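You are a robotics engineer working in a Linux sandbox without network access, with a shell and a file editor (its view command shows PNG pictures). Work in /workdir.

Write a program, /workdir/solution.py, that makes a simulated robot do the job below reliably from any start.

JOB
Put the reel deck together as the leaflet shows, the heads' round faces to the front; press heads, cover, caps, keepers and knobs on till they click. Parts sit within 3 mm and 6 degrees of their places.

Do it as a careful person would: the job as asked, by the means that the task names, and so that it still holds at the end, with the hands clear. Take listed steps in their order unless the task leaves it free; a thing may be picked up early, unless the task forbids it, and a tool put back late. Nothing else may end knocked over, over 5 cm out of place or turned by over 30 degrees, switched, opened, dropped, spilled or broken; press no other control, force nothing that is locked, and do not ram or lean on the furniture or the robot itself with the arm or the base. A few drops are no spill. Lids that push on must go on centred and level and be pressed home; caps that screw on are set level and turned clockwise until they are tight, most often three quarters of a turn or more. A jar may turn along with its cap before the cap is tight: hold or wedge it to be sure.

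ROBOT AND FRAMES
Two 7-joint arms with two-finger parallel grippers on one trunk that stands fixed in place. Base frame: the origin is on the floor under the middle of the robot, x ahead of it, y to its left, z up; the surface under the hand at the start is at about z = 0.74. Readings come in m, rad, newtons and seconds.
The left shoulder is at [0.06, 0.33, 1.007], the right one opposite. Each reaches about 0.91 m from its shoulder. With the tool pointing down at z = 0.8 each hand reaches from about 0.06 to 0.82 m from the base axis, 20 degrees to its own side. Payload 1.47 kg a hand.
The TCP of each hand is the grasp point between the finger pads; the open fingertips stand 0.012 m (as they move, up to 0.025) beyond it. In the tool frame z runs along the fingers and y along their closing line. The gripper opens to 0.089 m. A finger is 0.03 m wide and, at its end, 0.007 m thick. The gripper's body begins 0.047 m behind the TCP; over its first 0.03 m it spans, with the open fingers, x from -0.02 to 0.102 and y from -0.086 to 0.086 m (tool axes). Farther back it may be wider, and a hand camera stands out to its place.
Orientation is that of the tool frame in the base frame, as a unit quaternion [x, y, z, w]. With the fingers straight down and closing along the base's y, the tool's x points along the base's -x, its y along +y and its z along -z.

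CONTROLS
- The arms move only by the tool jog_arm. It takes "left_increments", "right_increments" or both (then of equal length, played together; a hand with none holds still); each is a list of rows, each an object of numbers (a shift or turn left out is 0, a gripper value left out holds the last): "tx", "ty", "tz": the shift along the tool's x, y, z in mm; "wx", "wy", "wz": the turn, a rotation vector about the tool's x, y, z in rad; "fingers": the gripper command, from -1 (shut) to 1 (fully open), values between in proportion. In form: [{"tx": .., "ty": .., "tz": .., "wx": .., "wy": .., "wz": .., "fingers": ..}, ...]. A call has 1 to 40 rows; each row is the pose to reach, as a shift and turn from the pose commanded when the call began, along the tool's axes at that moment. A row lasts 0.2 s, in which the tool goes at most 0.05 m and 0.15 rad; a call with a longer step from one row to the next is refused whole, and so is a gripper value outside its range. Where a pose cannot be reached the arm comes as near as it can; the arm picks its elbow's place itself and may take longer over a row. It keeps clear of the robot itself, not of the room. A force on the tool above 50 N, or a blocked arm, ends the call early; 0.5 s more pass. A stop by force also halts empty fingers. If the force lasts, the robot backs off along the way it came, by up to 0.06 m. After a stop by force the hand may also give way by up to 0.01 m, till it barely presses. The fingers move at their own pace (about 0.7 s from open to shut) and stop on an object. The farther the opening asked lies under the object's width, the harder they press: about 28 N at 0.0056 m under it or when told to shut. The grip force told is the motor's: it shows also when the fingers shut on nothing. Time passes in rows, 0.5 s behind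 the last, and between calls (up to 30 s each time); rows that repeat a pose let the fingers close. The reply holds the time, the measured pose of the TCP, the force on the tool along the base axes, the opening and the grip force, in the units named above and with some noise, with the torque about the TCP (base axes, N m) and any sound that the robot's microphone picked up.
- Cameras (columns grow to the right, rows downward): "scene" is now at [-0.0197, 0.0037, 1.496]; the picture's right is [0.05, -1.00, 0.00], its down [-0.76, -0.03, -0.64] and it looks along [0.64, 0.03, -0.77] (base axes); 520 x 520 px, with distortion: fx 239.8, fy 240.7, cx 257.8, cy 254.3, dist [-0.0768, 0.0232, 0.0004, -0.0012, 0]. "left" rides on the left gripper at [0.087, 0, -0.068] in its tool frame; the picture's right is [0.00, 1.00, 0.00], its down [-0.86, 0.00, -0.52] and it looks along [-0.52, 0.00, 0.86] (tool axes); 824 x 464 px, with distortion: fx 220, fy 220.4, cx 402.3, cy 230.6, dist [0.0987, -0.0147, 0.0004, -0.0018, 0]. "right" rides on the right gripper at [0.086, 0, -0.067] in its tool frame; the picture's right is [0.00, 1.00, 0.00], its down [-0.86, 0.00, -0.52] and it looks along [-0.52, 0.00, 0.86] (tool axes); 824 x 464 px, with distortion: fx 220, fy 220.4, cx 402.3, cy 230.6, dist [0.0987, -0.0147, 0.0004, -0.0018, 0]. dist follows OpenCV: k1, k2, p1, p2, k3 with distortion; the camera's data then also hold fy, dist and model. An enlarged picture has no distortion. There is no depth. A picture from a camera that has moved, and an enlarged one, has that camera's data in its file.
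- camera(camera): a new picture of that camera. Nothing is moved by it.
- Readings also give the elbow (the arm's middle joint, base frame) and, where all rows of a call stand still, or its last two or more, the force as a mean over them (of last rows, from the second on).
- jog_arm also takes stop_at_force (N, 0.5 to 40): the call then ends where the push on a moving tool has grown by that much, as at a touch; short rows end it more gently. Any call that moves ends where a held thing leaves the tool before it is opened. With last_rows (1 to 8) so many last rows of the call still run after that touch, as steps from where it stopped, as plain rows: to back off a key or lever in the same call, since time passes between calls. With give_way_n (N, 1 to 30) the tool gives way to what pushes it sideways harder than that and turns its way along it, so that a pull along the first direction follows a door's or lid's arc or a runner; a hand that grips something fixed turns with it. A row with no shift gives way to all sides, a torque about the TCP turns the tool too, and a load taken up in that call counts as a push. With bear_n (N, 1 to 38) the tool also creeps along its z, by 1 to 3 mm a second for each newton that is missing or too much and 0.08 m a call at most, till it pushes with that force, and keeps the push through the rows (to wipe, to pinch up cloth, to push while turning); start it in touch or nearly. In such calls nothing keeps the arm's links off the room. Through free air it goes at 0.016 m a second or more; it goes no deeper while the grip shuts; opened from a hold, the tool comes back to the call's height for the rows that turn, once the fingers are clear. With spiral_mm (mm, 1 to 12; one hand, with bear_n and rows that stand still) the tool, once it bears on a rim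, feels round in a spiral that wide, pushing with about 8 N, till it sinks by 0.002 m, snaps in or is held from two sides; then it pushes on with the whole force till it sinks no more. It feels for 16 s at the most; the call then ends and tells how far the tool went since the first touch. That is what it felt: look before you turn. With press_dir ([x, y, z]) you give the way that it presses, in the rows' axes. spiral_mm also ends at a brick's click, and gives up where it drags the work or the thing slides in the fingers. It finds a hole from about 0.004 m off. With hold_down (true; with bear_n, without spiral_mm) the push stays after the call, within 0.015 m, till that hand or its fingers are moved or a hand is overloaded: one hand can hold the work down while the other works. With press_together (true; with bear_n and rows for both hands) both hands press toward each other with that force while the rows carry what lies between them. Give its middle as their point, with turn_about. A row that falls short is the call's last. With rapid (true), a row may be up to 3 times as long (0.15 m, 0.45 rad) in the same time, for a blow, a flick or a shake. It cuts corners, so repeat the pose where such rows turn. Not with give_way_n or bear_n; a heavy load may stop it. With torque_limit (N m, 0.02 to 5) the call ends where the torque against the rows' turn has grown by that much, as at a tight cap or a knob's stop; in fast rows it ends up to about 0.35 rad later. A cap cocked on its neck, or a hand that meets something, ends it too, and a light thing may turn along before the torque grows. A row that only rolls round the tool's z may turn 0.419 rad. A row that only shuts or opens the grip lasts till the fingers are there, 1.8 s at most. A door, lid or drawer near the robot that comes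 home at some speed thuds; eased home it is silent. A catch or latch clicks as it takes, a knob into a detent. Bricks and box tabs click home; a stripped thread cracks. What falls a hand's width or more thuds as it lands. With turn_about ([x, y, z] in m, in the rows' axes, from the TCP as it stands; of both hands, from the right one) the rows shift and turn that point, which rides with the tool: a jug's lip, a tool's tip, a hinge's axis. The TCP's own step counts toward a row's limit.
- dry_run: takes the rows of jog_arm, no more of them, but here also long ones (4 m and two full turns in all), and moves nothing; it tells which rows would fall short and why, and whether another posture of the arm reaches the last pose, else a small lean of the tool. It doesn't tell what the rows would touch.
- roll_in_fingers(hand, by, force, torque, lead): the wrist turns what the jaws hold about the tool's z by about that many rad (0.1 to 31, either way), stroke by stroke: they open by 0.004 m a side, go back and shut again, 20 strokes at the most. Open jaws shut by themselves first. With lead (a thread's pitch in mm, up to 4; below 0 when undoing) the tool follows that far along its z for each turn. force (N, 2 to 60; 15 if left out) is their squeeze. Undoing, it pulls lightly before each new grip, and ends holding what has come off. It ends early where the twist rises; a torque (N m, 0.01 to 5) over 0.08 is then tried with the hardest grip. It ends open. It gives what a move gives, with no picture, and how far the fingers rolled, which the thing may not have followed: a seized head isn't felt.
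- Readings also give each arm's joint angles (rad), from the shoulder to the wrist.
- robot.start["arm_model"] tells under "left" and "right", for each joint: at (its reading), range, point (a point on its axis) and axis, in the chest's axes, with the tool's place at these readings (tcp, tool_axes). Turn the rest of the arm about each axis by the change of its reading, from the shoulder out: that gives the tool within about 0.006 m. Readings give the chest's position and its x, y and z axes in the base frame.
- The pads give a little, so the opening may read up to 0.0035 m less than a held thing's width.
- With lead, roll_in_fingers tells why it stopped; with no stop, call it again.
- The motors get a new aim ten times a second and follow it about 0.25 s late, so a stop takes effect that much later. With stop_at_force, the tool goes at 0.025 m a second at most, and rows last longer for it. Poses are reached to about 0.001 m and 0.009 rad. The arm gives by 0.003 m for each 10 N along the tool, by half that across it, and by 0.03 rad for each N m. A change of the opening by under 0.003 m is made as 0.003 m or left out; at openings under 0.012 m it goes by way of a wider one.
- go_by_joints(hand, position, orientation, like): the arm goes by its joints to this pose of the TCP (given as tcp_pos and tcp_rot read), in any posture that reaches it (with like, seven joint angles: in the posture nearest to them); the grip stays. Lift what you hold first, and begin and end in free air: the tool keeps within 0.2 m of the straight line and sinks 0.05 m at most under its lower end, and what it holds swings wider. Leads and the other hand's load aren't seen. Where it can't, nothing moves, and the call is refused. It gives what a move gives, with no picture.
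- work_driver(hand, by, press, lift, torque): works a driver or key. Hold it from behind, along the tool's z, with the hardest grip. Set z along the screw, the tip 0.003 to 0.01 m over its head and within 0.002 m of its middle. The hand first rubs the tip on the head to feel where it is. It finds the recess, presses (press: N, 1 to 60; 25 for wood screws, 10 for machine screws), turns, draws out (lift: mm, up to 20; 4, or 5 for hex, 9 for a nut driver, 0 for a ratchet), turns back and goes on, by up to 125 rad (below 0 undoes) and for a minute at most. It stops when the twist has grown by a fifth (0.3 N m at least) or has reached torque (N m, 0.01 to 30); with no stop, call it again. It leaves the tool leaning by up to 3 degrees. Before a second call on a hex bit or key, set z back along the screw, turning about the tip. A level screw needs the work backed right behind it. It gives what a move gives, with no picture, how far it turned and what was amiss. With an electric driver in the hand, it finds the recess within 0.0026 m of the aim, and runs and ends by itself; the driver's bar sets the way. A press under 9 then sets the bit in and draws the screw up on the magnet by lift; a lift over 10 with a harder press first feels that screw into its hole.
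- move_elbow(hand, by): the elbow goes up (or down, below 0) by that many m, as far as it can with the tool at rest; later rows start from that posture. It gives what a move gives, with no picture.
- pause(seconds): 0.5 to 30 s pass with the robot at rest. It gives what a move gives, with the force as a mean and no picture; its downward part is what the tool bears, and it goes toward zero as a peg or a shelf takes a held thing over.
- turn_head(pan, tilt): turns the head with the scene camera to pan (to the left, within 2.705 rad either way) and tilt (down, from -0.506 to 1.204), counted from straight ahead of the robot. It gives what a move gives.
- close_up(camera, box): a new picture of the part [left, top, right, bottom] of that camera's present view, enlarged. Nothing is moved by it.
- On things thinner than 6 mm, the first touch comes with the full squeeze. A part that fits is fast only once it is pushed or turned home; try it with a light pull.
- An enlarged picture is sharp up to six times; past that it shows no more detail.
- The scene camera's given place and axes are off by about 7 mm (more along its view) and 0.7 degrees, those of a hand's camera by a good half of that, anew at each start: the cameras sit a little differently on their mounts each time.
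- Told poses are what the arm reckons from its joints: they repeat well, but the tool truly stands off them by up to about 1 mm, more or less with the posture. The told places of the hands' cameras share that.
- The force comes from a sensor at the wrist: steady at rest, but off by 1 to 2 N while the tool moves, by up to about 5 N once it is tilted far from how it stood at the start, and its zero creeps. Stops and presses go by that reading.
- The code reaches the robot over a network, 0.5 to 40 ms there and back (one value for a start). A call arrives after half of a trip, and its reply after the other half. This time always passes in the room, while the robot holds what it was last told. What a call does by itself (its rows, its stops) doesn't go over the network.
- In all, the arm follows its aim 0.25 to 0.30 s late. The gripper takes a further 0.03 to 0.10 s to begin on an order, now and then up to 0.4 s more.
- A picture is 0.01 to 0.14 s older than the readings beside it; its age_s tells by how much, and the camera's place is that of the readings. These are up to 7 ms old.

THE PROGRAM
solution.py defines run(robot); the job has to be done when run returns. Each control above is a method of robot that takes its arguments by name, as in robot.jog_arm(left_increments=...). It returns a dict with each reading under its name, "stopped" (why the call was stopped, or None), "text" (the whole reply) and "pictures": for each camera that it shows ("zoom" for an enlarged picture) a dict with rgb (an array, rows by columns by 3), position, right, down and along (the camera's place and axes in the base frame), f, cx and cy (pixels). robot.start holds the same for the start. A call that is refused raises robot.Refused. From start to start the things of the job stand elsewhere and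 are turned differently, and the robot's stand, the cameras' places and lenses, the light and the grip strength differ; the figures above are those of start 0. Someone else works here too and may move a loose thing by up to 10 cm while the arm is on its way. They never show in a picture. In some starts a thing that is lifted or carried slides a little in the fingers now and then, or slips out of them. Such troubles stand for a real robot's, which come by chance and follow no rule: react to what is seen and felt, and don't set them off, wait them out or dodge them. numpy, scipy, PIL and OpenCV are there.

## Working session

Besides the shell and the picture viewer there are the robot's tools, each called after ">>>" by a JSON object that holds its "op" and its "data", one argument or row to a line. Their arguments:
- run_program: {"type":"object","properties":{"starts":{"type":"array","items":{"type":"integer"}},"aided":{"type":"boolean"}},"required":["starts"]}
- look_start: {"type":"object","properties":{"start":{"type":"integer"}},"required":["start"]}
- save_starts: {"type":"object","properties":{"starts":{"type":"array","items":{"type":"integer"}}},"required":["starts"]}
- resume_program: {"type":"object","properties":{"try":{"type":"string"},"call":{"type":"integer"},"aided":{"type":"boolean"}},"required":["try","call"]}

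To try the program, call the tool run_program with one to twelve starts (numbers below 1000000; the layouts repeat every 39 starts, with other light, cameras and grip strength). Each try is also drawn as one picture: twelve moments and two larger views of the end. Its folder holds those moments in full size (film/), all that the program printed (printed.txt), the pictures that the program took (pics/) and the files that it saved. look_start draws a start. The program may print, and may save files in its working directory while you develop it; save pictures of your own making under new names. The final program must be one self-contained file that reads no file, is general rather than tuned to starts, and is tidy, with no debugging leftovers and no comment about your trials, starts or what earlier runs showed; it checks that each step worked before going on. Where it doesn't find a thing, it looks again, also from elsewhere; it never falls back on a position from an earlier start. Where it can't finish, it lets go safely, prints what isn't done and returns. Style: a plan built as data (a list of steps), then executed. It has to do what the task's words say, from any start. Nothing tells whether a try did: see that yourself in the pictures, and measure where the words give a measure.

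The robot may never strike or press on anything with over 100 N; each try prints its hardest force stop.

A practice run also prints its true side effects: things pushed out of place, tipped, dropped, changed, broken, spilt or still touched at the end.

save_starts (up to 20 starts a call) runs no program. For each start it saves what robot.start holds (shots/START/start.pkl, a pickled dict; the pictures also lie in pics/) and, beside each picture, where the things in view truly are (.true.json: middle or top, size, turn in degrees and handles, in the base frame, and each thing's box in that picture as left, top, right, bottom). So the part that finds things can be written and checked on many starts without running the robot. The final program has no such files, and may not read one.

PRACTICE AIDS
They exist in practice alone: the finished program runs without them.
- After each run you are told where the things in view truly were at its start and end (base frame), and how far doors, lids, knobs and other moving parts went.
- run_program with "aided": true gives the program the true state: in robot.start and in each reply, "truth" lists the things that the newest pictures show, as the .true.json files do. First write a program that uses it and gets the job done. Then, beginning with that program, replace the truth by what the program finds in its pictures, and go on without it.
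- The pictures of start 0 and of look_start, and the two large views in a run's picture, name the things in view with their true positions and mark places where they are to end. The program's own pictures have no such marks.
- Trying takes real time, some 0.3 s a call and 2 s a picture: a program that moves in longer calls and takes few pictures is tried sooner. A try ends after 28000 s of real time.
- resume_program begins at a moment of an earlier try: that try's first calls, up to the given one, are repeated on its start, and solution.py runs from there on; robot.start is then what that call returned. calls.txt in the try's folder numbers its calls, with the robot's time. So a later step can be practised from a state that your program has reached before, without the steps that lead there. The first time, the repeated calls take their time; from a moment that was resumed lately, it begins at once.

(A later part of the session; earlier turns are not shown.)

```bash
cd /workdir; cat src/40_arm.py src/60_plan.py
```

```text
# ---------------------------------------------------------------- the robot

def fingertip(width):
    """How far the fingertips stand beyond the TCP at an opening."""
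    return np.sqrt(55 ** 2 - (width / 2 - 8.9) ** 2) - 30


def fingers(width):
    tip = fingertip(width)
    return Shape(*[solid for side in (1, -1) for solid in (
        prism(oblong(30.6, 6.6, (0, side * (width / 2 + 3.3))), tip - 40, tip, 'black', 3),
        prism(oblong(18, 6, (0, side * (width / 2 + 9.3))), tip - 40, tip - 8.5, 'black', 3))])


class Chain:
    """Forward and inverse kinematics of one arm, for many poses at once."""
    LEVER = 300.

    def __init__(self, model, chest):
        self.at = np.array(model['at'])
        self.low, self.high = np.array(model['range']).T
        self.point = apply(chest, 1000 * np.array(model['point']))
        self.axis = unit(np.array(model['axis'])) @ chest[:3, :3].T
        self.tcp = apply(chest, 1000 * np.array(model['tcp']))
        self.frame = chest[:3, :3] @ Rotation.from_matrix(np.array(model['tool_axes']).T).as_matrix()
        self.cross = np.array([np.cross(np.eye(3), a) for a in self.axis])

    def forward(self, q):
        """The tool's poses, and the joints' places and axes."""
        R, t = np.tile(np.eye(3), (len(q), 1, 1)), np.zeros((len(q), 3))
        points, axes = np.zeros((2, len(q), 7, 3))
        for j, K in enumerate(self.cross):
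            points[:, j], axes[:, j] = R @ self.point[j] + t, R @ self.axis[j]
            a = (q[:, j] - self.at[j])[:, None, None]
            R = R @ (np.eye(3) + np.sin(a) * K + (1 - np.cos(a)) * (K @ K))
            t = points[:, j] - R @ self.point[j]
        T = np.tile(np.eye(4), (len(q), 1, 1))
        T[:, :3, :3], T[:, :3, 3] = R @ self.frame, R @ self.tcp + t
        return T, points, axes

    def error(self, goals, T):
        twist = Rotation.from_matrix(goals[:, :3, :3] @ T[:, :3, :3].transpose(0, 2, 1))
        return np.c_[(goals - T)[:, :3, 3] / self.LEVER, twist.as_rotvec()]

    def refine(self, goals, q, steps=30):
        """Joint angles near q that reach the goals, and by how much they miss them."""
        q = np.array(np.broadcast_to(q, (len(goals), 7)))
        for i in range(steps):
            T, points, axes = self.forward(q)
            J = np.concatenate([np.cross(axes, T[:, None, :3, 3] - points) / self.LEVER, axes], 2)
            pull = -q * [0, 0, 0.25, 0, 0.04, 0, 0]
            pull += 0.5 * (np.maximum(self.low + 0.3 - q, 0) - np.maximum(q - self.high + 0.3, 0))
            pull *= i < steps - 5
            rest = self.error(goals, T) - (pull[:, None] @ J)[:, 0]
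            dq = pull + (J @ np.linalg.solve(J.transpose(0, 2, 1) @ J + 3e-3 * np.eye(6), rest[..., None]))[..., 0]
            dq /= np.maximum(1, np.abs(dq).max(1, keepdims=True) / 0.4)
            q = np.clip(q + dq, self.low + 0.03, self.high - 0.03)
        return q, self.LEVER * np.linalg.norm(self.error(goals, self.forward(q)[0]), axis=1)

    def strain(self, q, miss):
        """How awkward a posture is: a stretched or swung elbow, a joint near its stop, a straight wrist."""
        room, swung, bent = np.minimum(q - self.low, self.high - q).min(1), np.abs(q[:, 2]), q[:, 3]
        cost = 0.6 * swung + 0.15 * np.abs(q[:, 4]) + 2 * np.maximum(0.35 - np.abs(q[:, 5]), 0)
        cost += 4 * np.maximum(0.45 - room, 0) + 3 * np.maximum(1 - bent, 0)
        cost += 15 * (np.maximum(0.15 - room, 0) + np.maximum(0.65 - bent, 0) + np.maximum(swung - 1.1, 0))
        return np.where((miss < 0.5) & (bent > 0.45), cost, np.inf)

    def solve(self, goals):
        """The easiest posture for each goal, and its strain (infinite when out of reach)."""
        goals = np.reshape(goals, (-1, 4, 4))
        wrist = goals[:, :3, 3] - 150 * goals[:, :3, 2] - self.point[0]
        found = []
        for bend in (1.1, -0.5):
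            q = np.tile([0, 0.3, 0, 1.7, 0, bend, 0], (len(goals), 1))
            q[:, 0] = np.arctan2(wrist[:, 1], wrist[:, 0]) * np.sign(self.axis[0, 2])
            T, _, axes = self.forward(q)
            a, b = T[:, :3, 2], goals[:, :3, 2]
            x = T[:, :3, 0] - (a + b) * ((T[:, :3, 0] * b).sum(1) / (1.001 + (a * b).sum(1)))[:, None]
            roll = np.arctan2((np.cross(x, goals[:, :3, 0]) * b).sum(1), (x * goals[:, :3, 0]).sum(1))
            q[:, 6] = roll * np.sign((axes[:, 6] * a).sum(1))
            q, miss = self.refine(goals, q)
            found.append((q, self.strain(q, miss)))
        (first, one), (second, other) = found
        return np.where((one <= other)[:, None], first, second), np.minimum(one, other)


class Camera:
    """Takes enlarged pictures; `fix` is the camera's true pose in its told one."""

    def __init__(self, rig, name):
        self.rig, self.name, self.fix, self.calibrated = rig, name, np.eye(4), False
        self.lens = rig.robot.start['pictures'].get(name) or rig.robot.camera(camera=name)['pictures'][name]
        self.size = np.array(self.lens['rgb'].shape[1::-1])
        self.white = (200, 200, 200)

    @staticmethod
    def told(shot):
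        T = shift(*1000 * np.array(shot['position']))
        T[:3, :3] = Rotation.from_matrix(np.c_[shot['right'], shot['down'], shot['along']]).as_matrix()
        return T

    def take(self, told, points):
        """A picture just wide enough for the points, from a camera told to be at a pose."""
        lens, local = self.lens, apply(inv(told @ self.fix), points)
        local[:, 2] = np.maximum(local[:, 2], 0.4 * np.linalg.norm(local[:, :2], axis=1))
        K = np.array([[lens['f'], 0, lens['cx']], [0, lens.get('fy', lens['f']), lens['cy']], [0, 0, 1]])
        uv = cv2.projectPoints(local, np.zeros(3), np.zeros(3), K, np.array(lens.get('dist', [0] * 5), float))[0][:, 0]
        uv = np.clip(uv, 0, self.size)
        half = self.size / 2 * np.clip((np.ptp(uv, axis=0) / self.size).max(), 1 / 6, 0.9)
        middle = np.clip((uv.min(0) + uv.max(0)) / 2, half, self.size - half)
        box = [int(round(v)) for v in (*middle - half, *middle + half)]
        shot = self.rig.call('close_up', camera=self.name, box=box)['pictures']['zoom']
        picture = Picture(shot['rgb'], shot['f'], (shot['cx'], shot['cy']), self.told(shot) @ self.fix, self.white)
        picture.told, picture.camera = self.told(shot), self
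        return picture


class Setback(Exception):
    """Something didn't go as planned."""


class Arm:
    """One arm with its gripper and its camera; `deck` is where this arm finds the deck."""
    GIVE = 0.63

    def __init__(self, rig, side):
        self.rig, self.side, self.sign = rig, side, 1 if side == 'left' else -1
        chest = shift(*1000 * np.array(rig.state['chest position']))
        chest[:3, :3] = np.array(rig.state['chest axes']).T
        self.chain = Chain(rig.state['arm_model'][side], chest)
        self.camera = Camera(rig, side)
        self.mount = inv(self.pose) @ Camera.told(self.camera.lens)
        self.home, self.aim, self.deck = placed(tool(0), [300, 550 * self.sign, 1050]), self.pose, None

    def reading(self, name):
        return np.array(self.rig.state[f'{self.side}_{name}'], float)

    @property
    def pose(self):
        T = shift(*1000 * self.reading('tcp_pos'))
        T[:3, :3] = Rotation.from_quat(self.reading('tcp_rot')).as_matrix()
        return T

    @property
    def joints(self):
        return self.reading('joint angles')

    @property
    def width(self):
        return 1000 * float(self.reading('width'))

    @property
    def parked(self):
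        return apart(self.pose, self.home)[0] < 20

    def ease(self, goals, relief):
        """The strain of each goal; infinite where the arm gets there only just, or with its wrist too low."""
        q, strain = self.chain.solve(goals)
        wrist = self.chain.forward(q)[1][:, 5, None] + around((0, 0, 0), 60)
        return np.where((strain < 2.5) & (wrist[..., 2] > relief.at(wrist)).all(1), strain, np.inf)

    def is_at(self, goal, tolerance=1.5):
        return max(apart(self.pose, goal)) < tolerance

    def command(self, control, goal, **arguments):
        """Orders a move and keeps track of the pose commanded; tells why the move was stopped, if it was."""
        stopped = self.rig.call(control, **arguments)['stopped']
        self.aim = goal if self.is_at(goal, 3) and not stopped else self.pose
        return stopped

    def jog(self, *path, step=45., rest=0, width=None, **options):
        """Moves straight from pose to pose; tells whether a force stopped it."""
        poses = [self.aim]
        for goal in path:
            far, turned_by = apart(poses[-1], goal)
            poses += between(poses[-1], goal, int(max(1, np.ceil(far / step), np.ceil(turned_by / 7.5))))
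        poses = (poses[1:] or poses) + poses[-1:] * rest
        for some in np.array_split(poses, 1 + len(poses) // (40 if options else 23)):
            rows = [dict(zip(('tx', 'ty', 'tz', 'wx', 'wy', 'wz'), np.r_[T[:3, 3], np.radians(turn_of(T))].tolist()))
                    for T in inv(self.aim) @ some]
            if width is not None:
                rows[0]['fingers'] = float(np.clip(width / 44.45 - 1, -1, 1))
            stopped = self.command('jog_arm', some[-1], **{f'{self.side}_increments': rows}, **options)
            if stopped and not options:
                raise Setback(stopped)
            if stopped:
                return True
        return False

    def reach(self, goal):
        """Moves to a pose, and corrects till it is reached closely."""
        for _ in range(3):
            self.jog(goal, rest=1)
            if self.is_at(goal, 0.9):
                return
            self.aim = self.pose
        if not self.is_at(goal, 2.5):
            raise Setback(f'the {self.side} hand does not get to its place')

    def feel_to(self, goal, force, step=1.5):
        """Moves slowly to a pose; tells whether it touched something on the way."""
        start, way = self.aim, unit((goal - self.aim)[:3, 3])
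        touched = self.jog(goal, step=step, rest=1, stop_at_force=force)
        if touched:
            self.aim = shift(*way * (way @ (self.pose - start)[:3, 3])) @ start
        return touched

    def press(self, force, **options):
        """Bears straight down. The arm gives under the load, so that the pose commanded stays below the true one."""
        if not self.jog(rest=4, bear_n=force, press_dir=(-self.aim[2, :3]).tolist(), **options):
            self.aim = shift(z=-self.GIVE * max(self.reading('force')[2], 0)) @ self.pose

    def swing_to(self, joints, legs=1):
        """Goes by the joints to a posture; in more and shorter legs where the robot finds no way."""
        for posture in np.linspace(self.joints, joints, legs + 1)[1:]:
            goal = self.chain.forward(posture[None])[0][0]
            try:
                stopped = self.command('go_by_joints', goal, hand=self.side, like=posture.tolist(),
                                       position=(goal[:3, 3] / 1000).tolist(),
                                       orientation=Rotation.from_matrix(goal[:3, :3]).as_quat().tolist())
            except Setback:
                if legs > 3:
                    raise
                return self.swing_to(joints, legs + 1)
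            if stopped:
                raise Setback(stopped)

    def look(self, points):
        self.jog()
        picture = self.camera.take(self.pose @ self.mount, points)
        picture.hand = picture.told @ inv(self.mount)
        picture.hidden_by = picture.own = [(fingers(self.width), picture.hand)]
        return picture

    def facing(self, point, distance, axes):
        """The tool's pose with these axes from which its camera sees a point well clear of the fingers."""
        eye = self.mount @ self.camera.fix @ turn(x=10) @ shift(z=distance)
        return placed(axes, point - axes[:3, :3] @ eye[:3, 3])


class Rig:
    """The robot, with its latest readings and the number of clicks that it has heard."""

    def __init__(self, robot):
        self.robot, self.state, self.clicks = robot, dict(robot.start), 0
        self.arms = [Arm(self, side) for side in ('left', 'right')]
        self.scene = Camera(self, 'scene')

    def call(self, control, **arguments):
        try:
            reply = getattr(self.robot, control)(**arguments)
        except self.robot.Refused as refusal:
            raise Setback(f'{control} was refused: {refusal}') from refusal
        self.state.update(reply)
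        self.clicks += any(line.startswith('heard') and ('snap' in line or 'click' in line)
                           for line in reply['text'].splitlines())
        return reply


# ---------------------------------------------------------------- planning how to hold and move a part

GAP = 3.

# hold: the tool in the part's frame; start, end: the part's poses; lift: how far over its end it is let go.
Move = namedtuple('Move', 'arm hold opening start end lift mounts')


def box_points(low, high):
    x, y, z = (np.linspace(a, b, 2 + int((b - a) / 14)) for a, b in zip(low, high))
    points = np.stack(np.meshgrid(x, y, z), -1).reshape(-1, 3)
    return points[((points == low) | (points == high)).any(1)]


@cache
def hand_points(width, gap=GAP):
    """Points on the fingers, as they close in on something that wide, and on the rest of the hand."""
    tip, side = fingertip(width), width / 2 + gap
    knuckle = 50 + 0.81 * side

    def plate(half, end, ys):
        rim = [(x, end) for x in np.linspace(-half, half, 9)] + [(x, end - d) for x in (half, -half) for d in range(4, 40, 4)]
        return [(x, y, z) for x, z in rim for y in ys]

    finger = plate(15.3, tip, (side - gap + 1, side + 2.5, side + 6.6)) + plate(9, tip - 8.5, (side + 9.5, side + 12.3))
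    finger += [(x, side + 12 + t * (knuckle - side - 12), tip - 22 - t * (tip + 16))
               for x in (-9, 0, 9) for t in np.linspace(0, 1, 12)]
    body = [box_points((-25, -knuckle, -70), (33, knuckle, -46)), box_points((33, -13, -97), (105, 13, -63)),
            box_points((-57, -20, -118), (-30, 20, -79))]
    body += [[(45 * np.cos(a), 45 * np.sin(a), z) for a in np.arange(10) * np.pi / 5] for z in range(-240, -80, 30)]
    return np.r_[finger, np.multiply(finger, (1, -1, 1))], np.concatenate(body)


def span(part, pose):
    """The middle and the width of a part's grip zone along y."""
    low, high = part.zone
    y = apply(pose, [point for point in part.shape.point if low < point[2] - 0.5 < high])[:, 1]
    return (y.max() + y.min()) / 2, np.ptp(y)


@cache
def holds(part, bevels):
    """The ways to hold a part: the tool's poses in its frame, their tilts, and how weak each hold is."""
    tip, (low, high), found = fingertip(part.width), part.zone, []
    flats = {0: (0,)} if part.round else {90: (-12, 0, 12)}
    if part in HEADS:
        flats = {0: (-3, 9), 180: (3, -9), **{yaw: (0,) for yaw in (90, 270) + (47, 133, 227, 313) * bevels}}
    for yaw, across in flats.items():
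        contact = apply(turn(z=yaw), [(u, 0, z) for u in across for z in np.arange(low, high + 0.1, 0.5)])
        for tilt in range(-30, 31, 10) if part.shape.radius > 40 else range(-180, 180, 10):
            axes = placed(tool(yaw, tilt), UP * (low + high) / 2)
            axes = axes @ shift(y=span(part, inv(axes))[0])
            x, _, z = apply(inv(axes), contact).T
            for side in (0,) if part is COVER else (0, 4, -4, 8, -8, 11, -11, 14, -14):
                for depth in np.arange(-6, min(12.5, z.max() + 4), 1.5):
                    covered = contact[(np.abs(x - side) < 14.3) & (z < depth - 1)]
                    pose = axes @ shift(side, 0, depth - tip)
                    length = np.ptp(covered[:, 2]) if len(covered) else 0
                    corners = apply(pose, [(15.3, 0, tip), (-15.3, 0, tip)])
                    if length >= 3.5 and (part not in REELS or corners[:, 2].min() > 13):
                        found.append((pose, tilt, 7 / length + 0.03 * abs(side) + 0.15 * (yaw % 180 > 0) + (yaw % 90 > 0)))
    return tuple(map(np.array, zip(*found)))


def likenesses(part):
    """The turns after which a part looks and fits the same."""
    spins = [turn(z=a) for a in range(0, 360, 15 if part.round else 180 if part is COVER else 360)]
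    flips = [shift(z=part.height) @ turn(x=180) @ spin for spin in spins if part in REVERSIBLE]
    return np.array(spins + flips)


class Planner:
    """Chooses arm, hold and way for a loose part, by way of stops on the table where it has to be turned over."""
    STOP = 3.

    def __init__(self, bench, arms, thing, shake=0., gap=GAP):
        self.bench, self.arms, self.thing, self.part, self.shake = bench, arms, thing, thing.part, shake
        self.holds, self.tilts, self.weakness = holds(self.part, bool(thing.on_bevel))
        self.width, self.gap = self.part.width + 3 * thing.on_bevel, gap
        self.relief = bench.relief(but=thing)
        self.tight, self.soft, self.wide = (self.relief.grown(margin) for margin in (1.5, 5, 11))

    def strains(self, hands):
        """For each arm, how hard it is to bring the hand to each pose."""
        if not len(hands):
            return np.zeros((len(self.arms), 0))
        keys = np.rint(np.c_[hands[:, :3, 3] / 30, hands[:, :3, 0] * 9, hands[:, :3, 2] * 9])
        _, first, which = np.unique(keys, axis=0, return_index=True, return_inverse=True)
        return np.array([arm.ease(hands[first], self.wide)[which.ravel()] for arm in self.arms])

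    def costs(self, poses, slack=0.):
        """The cost of each hold at each pose of the part, by arm, and the lift (up to slack) that clears the hand."""
        finger, body = hand_points(self.width, self.gap)
        upward = np.einsum('pk,hkj->phj', poses[:, 2, :3], self.holds[:, :3, :3])
        i, h = np.nonzero((upward[..., 2] < -0.45) & (np.abs(upward[..., 1]) < (0.05 if slack else 0.55)))
        hands, need = poses[i] @ self.holds[h], np.zeros(len(i))
        for relief, points, margin in ((self.tight, finger[:27:8], 1), (self.wide, body, 5), (self.tight, finger, 1)):
            need = np.maximum(need, margin - relief.under(hands, points))
            i, h, hands, need = (values[need <= slack] for values in (i, h, hands, need))
        hands[:, 2, 3] += need
        cramped = (np.clip(2 - self.soft.under(hands, finger), 0, 4) * 0.35
                   + np.clip(20 - self.wide.under(hands, body), 0, 15) * 0.05)
        askew = 0.4 * (1 + hands[:, 2, 2]) + 4 * np.abs(hands[:, 2, 1])
        cost, lift = np.full((len(self.arms), len(poses), len(self.holds)), np.inf), np.zeros(upward.shape[:2])
        whim = self.shake * (np.random.rand(len(poses))[i] + np.random.rand(36)[self.tilts[h] // 10])
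        cost[:, i, h], lift[i, h] = cramped + askew + 0.3 * need + whim + self.strains(hands), need
        return cost, lift

    def free_spots(self):
        """Roomy spots on flat ground: one before the deck, and one on the part's side of it."""
        bench = self.bench
        flat = (self.relief.z == bench.ground.z) & (bench.ground.grown(3).z == bench.ground.z)
        flat &= level_patch(330, 960, bench.middle - [35, 0, 0])
        room = cv2.distanceTransform(np.uint8(flat), cv2.DIST_L2, 5)[flat] * Relief.CELL
        points = bench.ground.points(flat, 0)
        points[:, 2] = bench.ground.z[flat]
        side = bench.middle[1] + 300 * np.sign(self.thing.middle[1] - bench.middle[1])
        return [points[np.argmax(np.minimum(room, 70) - 0.1 * np.abs(points[:, 1] - y) - 0.02 * points[:, 0])]
                for y in (bench.middle[1], side)]

    def stops(self):
        """Poses in which the part may rest at a stop, which of them are alike, and the ways to leave it in each."""
        part, resting, leaving = self.part, [], []
        leans = (0, 90, -90) if part.round or part in HEADS and self.thing.tilt > 45 else (0,)
        for spot in self.free_spots():
            for lean, a in product(leans, range(0, 360, 30)):
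                for short in (0, 10, -10, 20, -20) if part.round and part.width < 30 else (0,):
                    risk = 0.04 * abs(short) + (part.round and lean != 0 and spot[2] < TRAY)
                    leaving.append((set_on(part, turn(z=a) @ turn(y=lean + short), spot), len(resting), risk))
                resting.append(set_on(part, turn(z=a) @ turn(y=lean), spot))
        resting = np.array(resting)
        keys = np.rint(np.c_[resting[:, :3, 3], resting[:, :3, 2] * 20, resting[:, :3, 0] * 20 * (not part.round)])
        return resting, np.unique(keys, axis=0, return_inverse=True)[1].ravel(), tuple(map(np.array, zip(*leaving)))

    def picks(self):
        """The part's present pose under each of its likenesses, and the cost of each hold at these."""
        start = self.thing.pose
        starts = (start @ turn(z=heading(start[2, :3])) if self.part.round else start) @ likenesses(self.part)
        return starts, self.costs(starts)[0] + self.weakness + [[[0.8 * arm.parked]] for arm in self.arms]

    def cheapest(self, starts, pick, ends, onward, lift, seats):
        """The cheapest move from one of the starts to one of the ends, of which so many are seats; or None."""
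        total = pick.min(1) + onward.min(1)
        a, h = np.unravel_index(total.argmin(), total.shape)
        end = onward[a, :, h].argmin()
        if np.isfinite(total[a, h]):
            return Move(self.arms[a], self.holds[h], self.width + 2 * self.gap, starts[pick[a, :, h].argmin()],
                        ends[end], lift[end, h], end < seats)

    def aside(self):
        """The best move that only takes the part out of the way, or None."""
        ends, _, risk = self.stops()[2]
        leave, lift = self.costs(ends, 0.2)
        return self.cheapest(*self.picks(), ends, leave + (risk + 2 - 2 * ends[:, 2, 2])[:, None], lift, 0)

    def best(self, step):
        """The best next move for a step, or None."""
        part, (starts, pick) = self.part, self.picks()
        seats = self.bench.deck @ shift(*step.seat) @ likenesses(part)
        ends = seats
        put, lift = self.costs(seats, 0. if part.clicks else min(step.entry - step.seat[2] - part.height / 2, 14.))
        onward = mount = put + 0.015 * np.abs(self.tilts) + 0.25 * np.maximum(np.abs(self.tilts - 5) - 30, 0)
        doubt = 0 if self.thing.tilt < 1 else self.STOP * (0.5 if part.shape.radius > 25 else 2)
        if (pick.min(1) + mount.min(1)).min() + doubt > 2 * self.STOP:
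            resting, alike, (leaving, target, risk) = self.stops()
            again = self.costs(resting)[0] + self.weakness
            leave, raised = self.costs(leaving, 4. if part.round else 0.2)
            ends, lift = np.r_[seats, leaving], np.r_[lift, raised]
            for _ in range(2):
                rest = (again + onward.min(1)[:, None]).min((0, 2))
                rest = np.array([rest[alike == kind].min() for kind in alike])
                onward = np.concatenate([mount, leave + (self.STOP + risk + rest[target])[:, None]], 1)
        onward[:, :len(seats)] += doubt
        return self.cheapest(starts, pick, ends, onward, lift, len(seats))
```

```bash
cd /workdir; cat src/50_bench.py; cat dev/dbg.py; cat seg.py pp.py t15.py ed.py rr.py
```

```text
# ---------------------------------------------------------------- finding parts in pictures

class Thing:
    """A part at a pose, and how well the pictures bore that out."""

    def __init__(self, part, pose, score=1.):
        self.part, self.pose, self.score = part, pose, score

    @property
    def middle(self):
        return apply(self.pose, UP * self.part.height / 2)

    @property
    def tilt(self):
        return min(angle(self.pose[:3, 2], UP * side) for side in ((1, -1) if self.part in REVERSIBLE else (1,)))

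    @property
    def on_bevel(self):
        return self.part in HEADS and np.abs(self.pose[2, :2]).min() > 0.42

    def lookalikes(self):
        """The thing itself, and turned in the ways that are easily taken for it."""
        part = self.part
        spins = range(45, 360, 45) if self.tilt > 45 else range(90, 360, 90)
        turns = [turn(z=a) for a in spins if part in HEADS] + [turn(x=180)] * (part in (CAP, KEEPER, KNOB))
        return [self] + [Thing(part, self.pose @ shift(z=part.height / 2) @ T @ shift(z=-part.height / 2)) for T in turns]

    def overlaps(self, other):
        return np.linalg.norm((self.middle - other.middle)[:2]) < 0.4 * (self.part.width + other.part.width)


def rests(part):
    """The ways in which a part may stand, lean or lie, as turns."""
    if part.round:
        tilts = (0, 12) if part in REELS else (0, 15, 180) if part is PLATTER else (0, 30, 90, 150, 180)
        return [turn(z=a) @ turn(y=tilt) for tilt in tilts for a in range(0, 360, {0: 360, 90: 20}.get(tilt % 180, 45))]
    if part is COVER:
        return [turn(z=a) @ turn(y=tilt) for tilt in (0, 55, -55) for a in range(0, 180, 10 if tilt else 5)]
    downs = [np.eye(4), turn(x=180)] + [turn(y=-90) @ turn(z=a) for a in HEAD_FLATS]
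    return [turn(z=a) @ down for down in downs for a in range(0, 360, 15)]


def set_on(part, axes, point):
    """The pose with these axes whose middle is over a point and whose lowest spot is level with it."""
    middle = axes[:3, 2] * part.height / 2
    return placed(axes, point - [middle[0], middle[1], (part.shape.skin @ axes[2, :3]).min()])


def blobs(picture, part, scale):
    """Pixels at which a patch of the part's paints and size shows, the clearest first."""
    share = picture.paints({'hub'} if part in REELS else set(part.shape.paint) - {'any', 'brass'})
    sigma = 0.33 * scale * (60 if part is COVER else part.width)
    stands_out = cv2.GaussianBlur(share, (0, 0), sigma) - cv2.GaussianBlur(share, (0, 0), 2 * sigma)
    peak = stands_out == cv2.dilate(stands_out, np.ones((2 * int(sigma) + 3,) * 2, np.uint8))
    v, u = np.nonzero(peak & (stands_out > 0.1))
    return np.c_[u, v][np.argsort(-stands_out[v, u])]


def agreement(picture, part, pose):
    """How well a picture shows the part at a pose: its edges and paints, in the open, with no more of them around."""
    picture, shape = picture.coarse(pose[:3, 3], 0.4), part.shape
    points = apply(pose, shape.point[shape.seen_edges(apply(inv(pose), picture.pose[:3, 3]))])
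    corners = cv2.convexHull(np.float32(picture.project(points)))[:, 0]
    hull = np.concatenate([corners + t * (np.roll(corners, 1, 0) - corners) for t in (0, 0.33, 0.67)])
    ring = hull + unit(hull - hull.mean(0)) * 3.5 * picture.scale(pose[:3, 3])
    paints, counts = np.unique(shape.paint[shape.paint != 'any'], return_counts=True)
    spill = 0 if part in REELS else picture.at(picture.paint(paints[counts.argmax()]), ring).mean()
    return picture.match(shape, pose, samples=300)[0] * (1 - 0.4 * spill) * (0.7 + 0.3 * picture.shows(points).mean())


def rated(pictures, part, pose):
    thing = Thing(part, pose, np.mean([agreement(picture, part, pose) for picture in pictures]))
    thing.score *= 1 if thing.tilt < 10 else 0.96
    return thing


def examine(picture, part, point, keep=4, spread_up=0.1):
    """The likeliest ways in which the part rests near a point of the ground, as far as one picture tells."""
    grain = 2.5 if part.shape.radius > 40 else 1.
    offsets = grid(30 if part is COVER else 5 + 0.15 * part.width, 1.4 * grain)
    poses = [set_on(part, axes, point) for axes in rests(part)]
    found = [fit_pose([picture], part.shape, pose, np.array([2, 1.5, 1, 0.7]) * grain, (3, 3, spread_up, 12, 12, 12))[0]
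             for score, pose in search(picture.coarse(point, grain), part.shape, poses, offsets, keep) if score > 0.35]
    return sorted((rated([picture], part, pose) for pose in found), key=lambda thing: -thing.score)


def plate_colour(pictures, deck):
    spots = apply(deck, grid(95, 10))
    return np.median(np.concatenate([p.read(p.rgb, spots[p.shows(spots)]) for p in pictures]), axis=0)


def find_deck(picture):
    """The deck's pose in a wide picture of the table, or None."""
    pixels = picture.rgb.reshape(-1, 3)
    picture.white = np.float32(np.median(pixels[pixels.min(1) >= np.percentile(pixels.min(1), 90)], axis=0))
    middle = np.array([650, 0, DECK_TOP])
    poses = [shift(*middle) @ turn(z=a) for a in range(0, 180, 4)]
    _, case = search(picture.coarse(middle, 5), CASE, poses, grid(240, 6))[0]
    case, _ = fit_pose([picture], CASE, case, (8, 6, 4, 3, 2), (10, 10, 0.1, 0.1, 0.1, 5))
    ways = [fit_pose([picture], DECK, case @ turn(z=a), (4, 3, 2, 2), (5, 5, 0.1, 0.1, 0.1, 2))[0] for a in (0, 180)]
    scores = [picture.match(DECK, pose, samples=600)[0] for pose in ways]
    return ways[np.argmax(scores)] if max(scores) > 0.42 else None


def align(pictures, deck, fix, sigma):
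    """The camera's pose in its told one and the deck's pose that suit views from all round, and how well they do."""
    def scene(x):
        return [(picture, picture.told @ moved(fix, x), DECK, moved(deck, x[6:])) for picture in pictures]

    def misses(x):
        return np.concatenate([x / sigma] + [
            (picture.pixels(apply(inv(camera) @ pose, marks)) - goal).ravel() / picture.scale(deck[:3, 3]) / 2
            for (picture, camera, _, pose), goal in zip(scene(x), goals)])

    x, _ = fit(scene, sigma, (10, 8, 6, 5, 4, 3))
    poses, supports = zip(*[fit_pose([picture], DECK, pose, (3, 2, 1.5, 1, 0.7, 0.5, 0.5), (2, 2, 2, 0.5, 0.5, 0.5))
                            for picture, _, _, pose in scene(x)])
    marks = np.array(list(product((-90, 0, 60), (-120, 0, 120), (0, 30))))
    goals = [picture.project(apply(pose, marks)) for picture, pose in zip(pictures, poses)]
    x = least_squares(misses, x, loss='soft_l1', f_scale=0.5).x
    log('cal', pictures[0].camera.name, x, np.array(supports), 2 * misses(x)[12:].std())  #D
    return moved(fix, x), moved(deck, x[6:]), np.mean(supports)


# ---------------------------------------------------------------- the bench

ORIGIN = shift(600, 0, DECK_TOP)


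class Relief:
    """Heights over the table, on a grid."""
    CELL, CORNER, SIZE = 1.5, np.float32([150, -900]), (640, 1200)

    def __init__(self, z=TABLE):
        self.z = np.full(self.SIZE, z, np.float32)

    def cells(self, points):
        return np.clip((points[..., :2] - self.CORNER) / self.CELL + 0.5, 0, np.float32(self.SIZE) - 1).astype(np.int32)

    def points(self, mask, z):
        return np.c_[np.argwhere(mask) * self.CELL + self.CORNER, np.full(np.count_nonzero(mask), z)]

    def at(self, points):
        cells = self.cells(points)
        return self.z[cells[..., 0], cells[..., 1]]

    def add(self, points):
        """Raises the ground under the hull of the points to the highest of them."""
        cells = self.cells(points)
        (a, b), (c, d) = cells.min(0), cells.max(0) + 1
        block = np.zeros((c - a, d - b), np.float32)
        hull = cv2.convexHull((cells - (a, b))[:, ::-1].astype(np.int32))
        cv2.fillConvexPoly(block, hull, float(points[:, 2].max()))
        self.z[a:c, b:d] = np.maximum(self.z[a:c, b:d], block)
        return self

    def grown(self, margin):
        size = 2 * int(round(margin / self.CELL)) + 1
        return Relief(cv2.dilate(self.z, cv2.getStructuringElement(cv2.MORPH_ELLIPSE, (size, size))))

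    def under(self, poses, points):
        """For each pose, how far the lowest of the points that ride on it stays over the ground."""
        poses, points = np.float32(poses), np.float32(points)
        return np.concatenate([np.zeros(0)] + [
            (world[..., 2] - self.at(world)).min(1) for some in np.array_split(poses, 1 + len(poses) // 500)
            for world in [points @ some[:, :3, :3].transpose(0, 2, 1) + some[:, None, :3, 3]]])


def level_patch(length, width, at):
    """The cells of an oblong on the table."""
    return Relief(0).add(np.c_[oblong(length, width, at[:2]), np.ones(4)]).z > 0


@cache
def deck_tops(steps):
    """The heights of a deck that stands at ORIGIN, with the parts of these steps on it and without its pins."""
    relief = Relief()
    for shape, seat in [(CASE, (0, 0, 0))] + [(step.part.shape, step.seat) for step in steps]:
        for solid in shape.solids:
            relief.add(apply(ORIGIN, solid + seat))
    return relief


class Bench:
    """What is known of the table: the deck, the trays, the leaflet, and the loose and the mounted parts."""
    FRONT, BACK, SIDE = -212, 300, 600

    def __init__(self, deck):
        self.deck, self.loose, self.done, self.doubted = deck, [], [], []
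        self.ground, self.rails = Relief(), Relief()
        self.middle = np.r_[deck[:2, 3] - [30, 0], TRAY]
        self.leaflet = shift(*self.middle + [205, 0, TABLE - TRAY]) @ turn(y=-74)
        self.tiles = self.middle + [(x, y, 0) for y in (460, 230, 0, -230, -460) for x in (-85, 150)]

    def mounted(self, deck):
        return [(step.part.shape, deck @ shift(*step.seat)) for step in self.done]

    def known(self, but=None):
        """The deck and all parts but one, as (shape, pose)."""
        return ([(CASE, self.deck), (DECK, self.deck)] + self.mounted(self.deck)
                + [(thing.part.shape, thing.pose) for thing in self.loose if thing is not but])

    def relief(self, but=None):
        relief = Relief(np.maximum(self.ground.z, self.rails.z))
        for shape, pose in self.known(but):
            for solid in shape.solids:
                relief.add(apply(pose, solid))
        for rise in range(0, 306, 25):
            edge = apply(self.leaflet, [(rise, -204, 8), (rise, 204, 8)])
            relief.add(np.r_[edge, edge + [200, 0, 25]])
        return relief

    def on_deck(self, points):
        return (np.abs(apply(inv(self.deck), points)[..., :2]) < (110, 150)).all(-1)

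    def floor(self, points):
        """The height of the table, tray, plate or broad mounted part under points."""
        wanted = [step.part for step in PLAN[len(self.done):]]
        tops = deck_tops(tuple(step for step in self.done if step.part.shape.radius > 25 and step.part not in wanted))
        return np.maximum(self.ground.at(points), tops.at(apply(ORIGIN @ inv(self.deck), points)))

    def foot(self, thing):
        return np.r_[thing.middle[:2], self.floor(thing.middle)]

    def painted(self, picture, paint, mask, z):
        """In which cells of a mask a paint shows at a height, and which cells the picture shows at all."""
        points = self.ground.points(mask, z)
        there, seen = np.zeros((2, *Relief.SIZE), np.uint8)
        seen[mask] = picture.shows(points)
        there[mask] = picture.read(picture.paint(paint), points) > 0.5
        return cv2.morphologyEx(there & seen, cv2.MORPH_OPEN, np.ones((3, 3))), seen > 0

    def find_furniture(self, wide, pictures):
        """Enters the trays by their red mats, and the leaflet that stands behind them."""
        mats = np.max([self.painted(picture, 'mat', level_patch(240, 280, tile), TRAY)[0]
                       for picture, tile in zip(pictures, self.tiles)], axis=0)
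        _, label, stats, _ = cv2.connectedComponentsWithStats(mats)
        self.ground, trays = Relief(), []
        for k in 1 + np.argsort(-stats[1:, cv2.CC_STAT_AREA])[:2]:
            middle, size, slant = cv2.minAreaRect(np.float32(self.ground.points(label == k, 0)[:, :2]))
            trays.append(np.c_[cv2.boxPoints((middle, np.add(size, 12), slant)), [TRAY] * 4])
            self.ground.add(trays[-1])
        if len(trays) == 2:
            self.middle = np.mean(trays, axis=(0, 1))
        foot = self.middle + [205, 0, TABLE - TRAY]
        poses = [shift(*foot) @ turn(z=a) @ turn(y=-74) for a in range(-6, 7, 2)]
        rough = wide.behind([(CASE, self.deck)], foot, 400).coarse(foot, 3)
        _, self.leaflet = search(rough, LEAFLET, poses, grid(70, 3) * [0.15, 1, 0])[0]

    def find_rails(self, picture, centre, size):
        """Enters the wooden rails that a picture shows on the trays."""
        inside = (cv2.erode(self.ground.z, np.ones((19, 19))) > TABLE) & level_patch(size, size, centre)
        there, seen = self.painted(picture.behind(self.known(), centre, size), 'wood', inside, TRAY + 10)
        self.rails.z[seen] = np.where(there[seen], TRAY + 10, TABLE)

    def spots(self, picture, part, centre, radius, known):
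        """Points of the ground near a centre on which the part may lie, by the patches of its paints."""
        rough = picture.behind(known, centre, radius).coarse(centre, 1.5)
        pixels, rise = blobs(rough, part, rough.scale(centre))[:40], 0.6 * part.height
        points = rough.on_level(pixels, TRAY + rise)
        points = np.where(self.ground.at(points)[:, None] < TRAY, rough.on_level(pixels, TABLE + rise), points)
        levels = np.unique(np.maximum(self.floor(self.deck[:3, 3] + grid(150, 5)), DECK_TOP))
        points = np.stack([points] + [rough.on_level(pixels, level + rise) for level in levels], 1).reshape(-1, 3)
        points = points[np.abs(self.floor(points) + rise - points[:, 2] - 4.5) < 5.5]
        x, y, _ = (points - self.middle).T
        along, across, off = apply(inv(self.leaflet), points).T
        on_table = (x > self.FRONT) & (x < self.BACK) & (np.abs(y) < self.SIDE) & ((np.abs(across) > 208) | (off > 6))
        near = np.linalg.norm((points - centre)[:, :2], axis=1) < radius
        return points[near & on_table & rough.shows(points)] - UP * rise

    def survey(self, pictures, centres, wanted):
        """Finds the wanted parts anew in pictures around these centres: the large ones first, then the small."""
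        former, self.loose = self.loose, []
        for large in (True, False):
            parts = [part for part in wanted if (part.shape.radius > 25) == large]
            known, finds = self.known(), []
            for (k, picture), part in product(enumerate(pictures), [part for part in KIT if part in parts]):
                points = np.array([self.foot(thing) for thing in former if thing.part is part]).reshape(-1, 3)
                points = np.r_[points, self.spots(picture, part, centres[k], 230, known)]
                far = np.linalg.norm(points[:, None, :2] - centres[:, :2], axis=2)
                for point in points[far[:, k] < far.min(1) + 20][:10]:
                    finds += examine(picture.behind(known, point, part.shape.radius), part, point, 3)[:1]
            self.loose += self.assign(finds, parts)

    def assign(self, finds, parts):
        """Shares the finds out among the parts, at most one to a place."""
        taken = Relief()
        for thing in self.loose:
            taken.add(apply(thing.pose, thing.part.shape.point))
        for thing in finds:
            thing.score -= 0.1 * self.on_deck(thing.middle) + 0.25 * (taken.at(thing.middle) > TABLE)
            thing.score -= 0.15 * sum(other.part is thing.part and other.overlaps(thing) for other in self.doubted)
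        places = []
        for thing in sorted(finds, key=lambda thing: -thing.score):
            place = next((place for place in places if place[0].overlaps(thing)), None)
            if place:
                place.append(thing)
            else:
                places.append([thing])
        table = [[next((thing for thing in place if thing.part is part), None) for part in parts] for place in places]
        gain = [max(thing.score - 0.38, 0) if thing else 0 for row in table for thing in row]
        gain = np.reshape(gain, (len(places), len(parts)))
        return [table[i][j] for i, j in zip(*linear_sum_assignment(gain, maximize=True)) if gain[i, j] > 0]

    def recognise(self, picture, thing, radius):
        """The likeliest poses of a loose part in a close picture of where it was thought to be."""
        part, known = thing.part, self.known(but=thing)
        points = [self.foot(thing), *self.spots(picture, part, thing.middle, radius, known)[:3]]
        finds = [find for point in points
                 for find in examine(picture.behind(known, point, part.shape.radius), part, point, 6, 4)]
        finds.sort(key=lambda find: 0.001 * np.linalg.norm(find.middle - thing.middle) - find.score)
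        return [find for find in finds if find.overlaps(finds[0])][:6]

    def sound(self, first, second, thing, guess):
        """The guess, moved along the line of sight of the first picture to where the second one shows it."""
        ray = unit(first.pose[:3, 3] - guess.middle)
        rough = second.behind(self.known(but=thing), guess.middle, 60).coarse(guess.middle, 1)
        steps = np.arange(-6, 25.)
        scores = rough.match(guess.part.shape, guess.pose, steps[:, None] * ray) - 0.004 * np.abs(steps)
        return Thing(guess.part, shift(*steps[scores.argmax()] * ray) @ guess.pose, guess.score)

    def refine(self, pictures, thing, guesses):
        """The best of the guesses at a loose part, once fitted to all the pictures."""
        part, finds = thing.part, []
        for picture in pictures:
            picture.behind(self.known(but=thing), guesses[0].middle, part.shape.radius)
        for guess in guesses[0].lookalikes() + guesses[1:]:
            pose, _ = fit_pose(pictures, part.shape, guess.pose, (3, 2, 1.5, 1, 0.6, 0.4, 0.4), (4, 4, 5, 12, 12, 12))
            finds.append(rated(pictures, part, pose))
        return max(finds, key=lambda find: find.score)

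    def on_flat(self, thing):
        """Whether there is no step in the ground under a thing or right beside it."""
        heights = self.floor(thing.middle + grid(thing.part.shape.radius + 3, 3))
        return heights.min() == heights.max() < DECK_TOP

    def levelled(self, thing):
        """The thing set square on the ground, if it nearly is so."""
        part, pose = thing.part, thing.pose
        axes = [UP, -UP] + [turn(z=a)[:3, 0] for a in HEAD_FLATS if part in HEADS]
        axis = max((pose[:3, :3] @ axis for axis in axes), key=lambda axis: axis[2])
        if angle(axis, UP) < (7 if self.on_flat(thing) else 2.5):
            pose = placed(swing(axis, UP) @ pose, thing.middle) @ shift(z=-part.height / 2)
        afloat = apply(pose, part.shape.skin)[:, 2].min() - self.floor(thing.middle)
        if -3 < afloat < (0 if part in HEADS and thing.tilt < 45 else 3):
            pose = shift(z=-afloat) @ pose
        return Thing(part, pose, thing.score)

    def update_near(self, picture, thing, radius):
        """Enters more exactly what a close picture shows around a thing."""
        for other in self.loose:
            if other is not thing and picture.shows(other.middle[None], 30)[0]:
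                picture.behind(self.known(but=other), other.middle, other.part.shape.radius)
                finds = examine(picture, other.part, self.foot(other), 3, 2)
                if finds and finds[0].score > 0.55:
                    other.pose = self.levelled(finds[0]).pose
        self.find_rails(picture, thing.middle, 2 * radius)


import pickle, time
LOG = open('log.txt', 'w')
def fmt(x):
    if isinstance(x, np.ndarray): return str(np.round(x, 2).tolist())
    if isinstance(x, (float, np.floating)): return '%.2f' % x
    return str(x)
def log(*a): print(*map(fmt, a), file=LOG, flush=True)
def pz(T): return np.r_[T[:3, 3], turn_of(T)]
def desc(T): return '(%d,%d,%d y%d t%d)' % (*T[:3, 3], heading(T[:, 0]), np.degrees(np.arcsin(T[2, 0])))
_call = Rig.call
STD = ('t:', 'left_', 'right_', 'chest', 'head pan', 'right joints allow', 'left joints allow')
def call(self, control, **kw):
    self.n = getattr(self, 'n', 0) + 1
    try: r = _call(self, control, **kw)
    except Exception as e:
        log('   REFUSED', control, e); raise
    if 't' in r and control != 'close_up':
        h = kw.get('hand') or ('left' if 'left_increments' in kw else 'right')
        extra = [l[:130] for l in r['text'].split('\n') if not l.startswith(STD)]
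        log('   #%d' % self.n, '%.1f' % r['t'], control[:3], h[0], ' '.join('%s=%s' % (k[:6], v) for k, v in kw.items() if k in ('stop_at_force', 'bear_n', 'spiral_mm', 'give_way_n')),
            np.array(r[h + '_tcp_pos']) * 1000, 'F', r[h + '_force'], 'w%.1f' % (r[h + '_width'] * 1000), 'q', np.round(r[h + '_joint angles'], 1), ' | '.join(extra))
    elif control == 'close_up': log('   #%d' % self.n, 'pic', kw['camera'])
    return r
Rig.call = call

def truth(rig, part, pose):
    mid = apply(pose, UP * part.height / 2)
    c = [t for t in rig.state.get('truth') or [] if t['name'].split(' ')[:2] == part.name.split(' ')[:2]]
    if not c: return ''
    t = min(c, key=lambda t: np.linalg.norm(np.array(t['centre']) * 1000 - mid))
    return 'TRUE%s t%s' % ((np.array(t['centre']) * 1000 - mid).round(1).tolist(), t.get('tilt'))

def dump(bench, thing):
    dump.n = getattr(dump, 'n', 0) + 1
    pickle.dump((bench.deck, cv2.imencode('.png', np.uint8(bench.ground.z - 700))[1], cv2.imencode('.png', np.uint8(bench.rails.z - 700))[1], bench.middle, bench.leaflet, len(bench.done),
                 [(t.part.name, t.pose, t.score) for t in bench.loose], bench.loose.index(thing)), open('none%d.pkl' % dump.n, 'wb'))
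import sys,re
# seg.py run step [maxlines]
L=open(f'runs/{sys.argv[1]}/log.txt').read().split('=====')[int(sys.argv[2])].split('\n'); n=int(sys.argv[3]) if len(sys.argv)>3 else 60; k=int(sys.argv[4]) if len(sys.argv)>4 else 0
out=[]
for l in L:
    if l.startswith('      ') or 'pic scene' in l: continue
    l=re.sub(r' q \[.*?\]','',l); l=l.replace(', ',',').replace('   #','#').replace('the commanded pose is now the measured one','')
    out.append(l[:230])
print('\n'.join(out[k:k+n]))
# pp.py run step keys [scale] : pictures preceding log lines with these keys
import sys,re,glob,cv2,numpy as np
run,step,keys=sys.argv[1],[int(x) for x in sys.argv[2].split(',')],tuple(sys.argv[3].split(',')); sc=float(sys.argv[4]) if len(sys.argv)>4 else .45
pick=[int(x) for x in sys.argv[5].split(',')] if len(sys.argv)>5 else None
L=open(f'runs/{run}/log.txt').read().split('\n'); fs=sorted(glob.glob(f'runs/{run}/pics/*_zoom.png'),key=lambda f:int(f.split('/')[-1].split('_')[0]))
k=-1;st=0;ims=[];n=-1
for l in L:
    if re.match(r'   #\d+ pic',l): k+=1
    if l.startswith('====='): st+=1
    if st in step and l.startswith(keys):
        n+=1
        if pick and n not in pick: continue
        im=cv2.resize(np.clip(cv2.imread(fs[k])[::-1,::-1]*1.25,0,255).astype(np.uint8),None,fx=sc,fy=sc,interpolation=cv2.INTER_AREA); cv2.putText(im,'%d '%n+l[:30],(3,14),0,.45,(0,255,0),1); ims.append(im); print(n,fs[k].split('/')[-1],end='; ')
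cols=max(1,int(1500//ims[0].shape[1])); ims=ims[:cols*4]
h=max(i.shape[0] for i in ims); w=max(i.shape[1] for i in ims); M=np.zeros((h*((len(ims)+cols-1)//cols),w*min(cols,len(ims)),3),np.uint8)
for k,i in enumerate(ims): M[k//cols*h:k//cols*h+i.shape[0],k%cols*w:k%cols*w+i.shape[1]]=i
cv2.imwrite('v/a.png',M)
exec(open('off.py').read())
C=pickle.load(open('cal10.pkl','rb'))
def show(B,f,name='v/a.png',R=70):
    z=B.relief(but=f).z; c=B.ground.cells(f.middle); n=int(R/1.5)
    a=z[c[0]-n:c[0]+n,c[1]-n:c[1]+n]; im=cv2.applyColorMap(np.uint8(np.clip((a-740)*6,0,255)),cv2.COLORMAP_JET); im=cv2.resize(im,None,fx=6,fy=6,interpolation=0)
    for p in apply(f.pose,f.part.shape.point): u=((p[:2]-B.ground.CORNER)/1.5+.5-c+n)*6; cv2.circle(im,(int(u[1]),int(u[0])),1,(255,255,255),-1)
    return im[::-1,::-1,::-1]
def load(f):
    deck,g,r,mid,leaf,nd,L,i=pickle.load(open(f,'rb')); B=Bench(deck); B.ground.z=cv2.imdecode(g,0)+np.float32(700); B.rails.z=cv2.imdecode(r,0)+np.float32(700); B.middle,B.leaflet,B.done=mid,leaf,PLAN[:nd]
    B.loose=[Thing(BY[n],T,s) for n,T,s in L]; return B,B.loose[i]
if __name__=='__main__':
    B=bench(20,C[20]['left'][1]); f=[t for t in B.loose if t.part is ERASE][0]; print(f.pose); sheet([show(B,f)],1)
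def sub(f,a,b):
    f=F[f]; s=open(f).read(); assert s.count(a)==1,(f,a,s.count(a)); open(f,'w').write(s.replace(a,b))
def cut(f,a,b,new):
    f=F[f]; s=open(f).read(); assert s.count(a)==1,(f,a,s.count(a)); i=s.index(a); j=s.index(b,i); open(f,'w').write(s[:i]+new+s[j:])
import glob
F={int(p.split('/')[-1][:2]):p for p in glob.glob('/workdir/src/[0-9]*.py')}
# helpers: pictures of a run with calibration from its log
exec(open('off.py').read())
import re,time
def log(*a): pass
def runpics(run):
    L=open(f'runs/{run}/log.txt').read().split('\n'); fs=sorted(glob.glob(f'runs/{run}/pics/*_zoom.png'),key=lambda f:int(f.split('/')[-1].split('_')[0]))
    out=[]; k=-1; st=0; fix={}; hand={}; wid={}
    for i,l in enumerate(L):
        if l.startswith('====='): st+=1
        m=re.match(r'cal (\w+) (\[.*\])',l) or re.match(r'(scene) (\[.*\])',l)
        if m and m[1] not in fix: fix[m[1]]=moved(np.eye(4),np.array(eval(m[2])))
        m=re.match(r'   #\d+ [\d.]+ \w+ (\w) .* w([\d.]+) q',l)
        if m: wid[m[1]]=float(m[2])
        m=re.match(r'   #\d+ pic (\w+)',l)
        if m:
            k+=1; out.append(dict(file=fs[k],cam=m[1],step=st,next=L[i+1],after=L[i+1:i+40],width=wid.get(m[1][0])))
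    return out,fix,L
MOUNT={}
def getpic(d,fix,white=None,start=None):
    p=json.load(open(d['file'][:-3]+'json')); p['rgb']=cv2.imread(d['file'])[:,:,::-1]; q=pic(p); q.pose=q.told@fix[d['cam']]
    if d['cam']!='scene':
        if (start,d['cam']) not in MOUNT: MOUNT[start,d['cam']]=[a for a in Rig(FakeRobot(start)).arms if a.side==d['cam']][0].mount
        q.hand=q.told@inv(MOUNT[start,d['cam']]); q.own=[(fingers(d['width']),q.hand)]; q.hidden_by=list(q.own)
    if white is not None: q.white=np.float32(white)
    return q
def deck0(L):
    x=np.array(eval(re.match(r'survey (\[.*?\])',[l for l in L if l.startswith('survey')][0])[1])); return shift(*x[:3])@turn(*x[3:])
```

```bash
cd /workdir; ls runs/017_start23/ runs/017_start2; python seg.py 017_start23 1 90 | cut -c1-200 | grep -v '^#' 
```

```text
runs/017_start2:
calls.txt
film
film.png
log.txt
pics
printed.txt
solution.py

runs/017_start23/:
calls.txt
film
film.png
log.txt
none1.pkl
none2.pkl
none3.pkl
none4.pkl
none5.pkl
none6.pkl
none7.pkl
none8.pkl
pics
printed.txt
solution.py
 erase head (-57,36,0.7) cpu 97
guesses 0.88/86 0.86/86 0.86/85 0.86/86 0.86/89 0.78/85
study 0.81 87.96 [578.87,-471.03,758.43] [0.36,-0.52,-0.01] [0.81,0.66,0.66] TRUE[1.1,1.0,-0.4] t90
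plan right (593,-481,782 y-35 t-29) -> (455,-111,771 y0 t59) hold [24.24,-0.0,31.99] lift 0.00 False
hover 0.78 89.25 [-0.22,-0.02,0.34] [0.0,-0.0,-0.53]
at grasp [0.09,0.13,-0.04]
carry 26 [813.0,814.0,815.0,818.0,825.0,825.0,825.0,824.0,822.0,820.0,820.0,820.0,820.0,820.0,820.0,820.0,820.0,820.0,820.0,820.0,820.0,819.0,818.0,817.0,815.0,813.0] 0.82
set down [-0.0,0.42,-0.49]
guesses 0.79/86 0.78/86 0.78/90 0.74/91 0.73/90 0.73/89
study 0.76 90.43 [480.69,-102.87,749.67] [0.71,7.78,-3.82] [0.76,0.6,0.6] TRUE[0.3,0.9,0.3] t90
SETBACK there is no way to take the erase head to its place
survey [652.27,-98.42,795.0,0.0,-0.0,-169.4] 
guesses 0.78/86 0.78/91 0.78/91 0.76/86 0.76/90 0.68/91
study 0.75 89.01 [480.73,-102.5,750.09] [0.4,-0.06,0.02] [0.75,0.58,0.58] TRUE[0.3,0.5,-0.1] t90
SETBACK there is no way to take the erase head to its place
survey [652.27,-98.42,795.0,0.0,-0.0,-169.4] 
guesses 0.80/88 0.78/87 0.76/91 0.76/90 0.75/90 0.75/92
study 0.76 90.76 [480.67,-102.78,750.54] [0.32,-0.32,0.46] [0.76,0.6,0.6] TRUE[0.3,0.8,-0.5] t90
SETBACK there is no way to take the erase head to its place
survey [652.27,-98.42,795.0,0.0,-0.0,-169.4] 
guesses 0.79/88 0.79/88 0.77/91 0.77/91 0.75/92 0.75/92
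study 0.76 90.73 [480.66,-102.91,750.17] [0.34,-0.52,0.04] [0.76,0.61,0.61] TRUE[0.3,0.9,-0.2] t90
SETBACK there is no way to take the erase head to its place
survey [652.27,-98.42,795.0,0.0,-0.0,-169.4] 
guesses 0.80/88 0.80/88 0.77/91 0.77/91 0.76/91 0.68/89
study 0.77 90.69 [480.57,-102.74,750.55] [0.22,-0.36,0.45] [0.77,0.61,0.61] TRUE[0.4,0.7,-0.6] t90
SETBACK there is no way to take the erase head to its place
survey [652.27,-98.42,795.0,0.0,-0.0,-169.4] 
```

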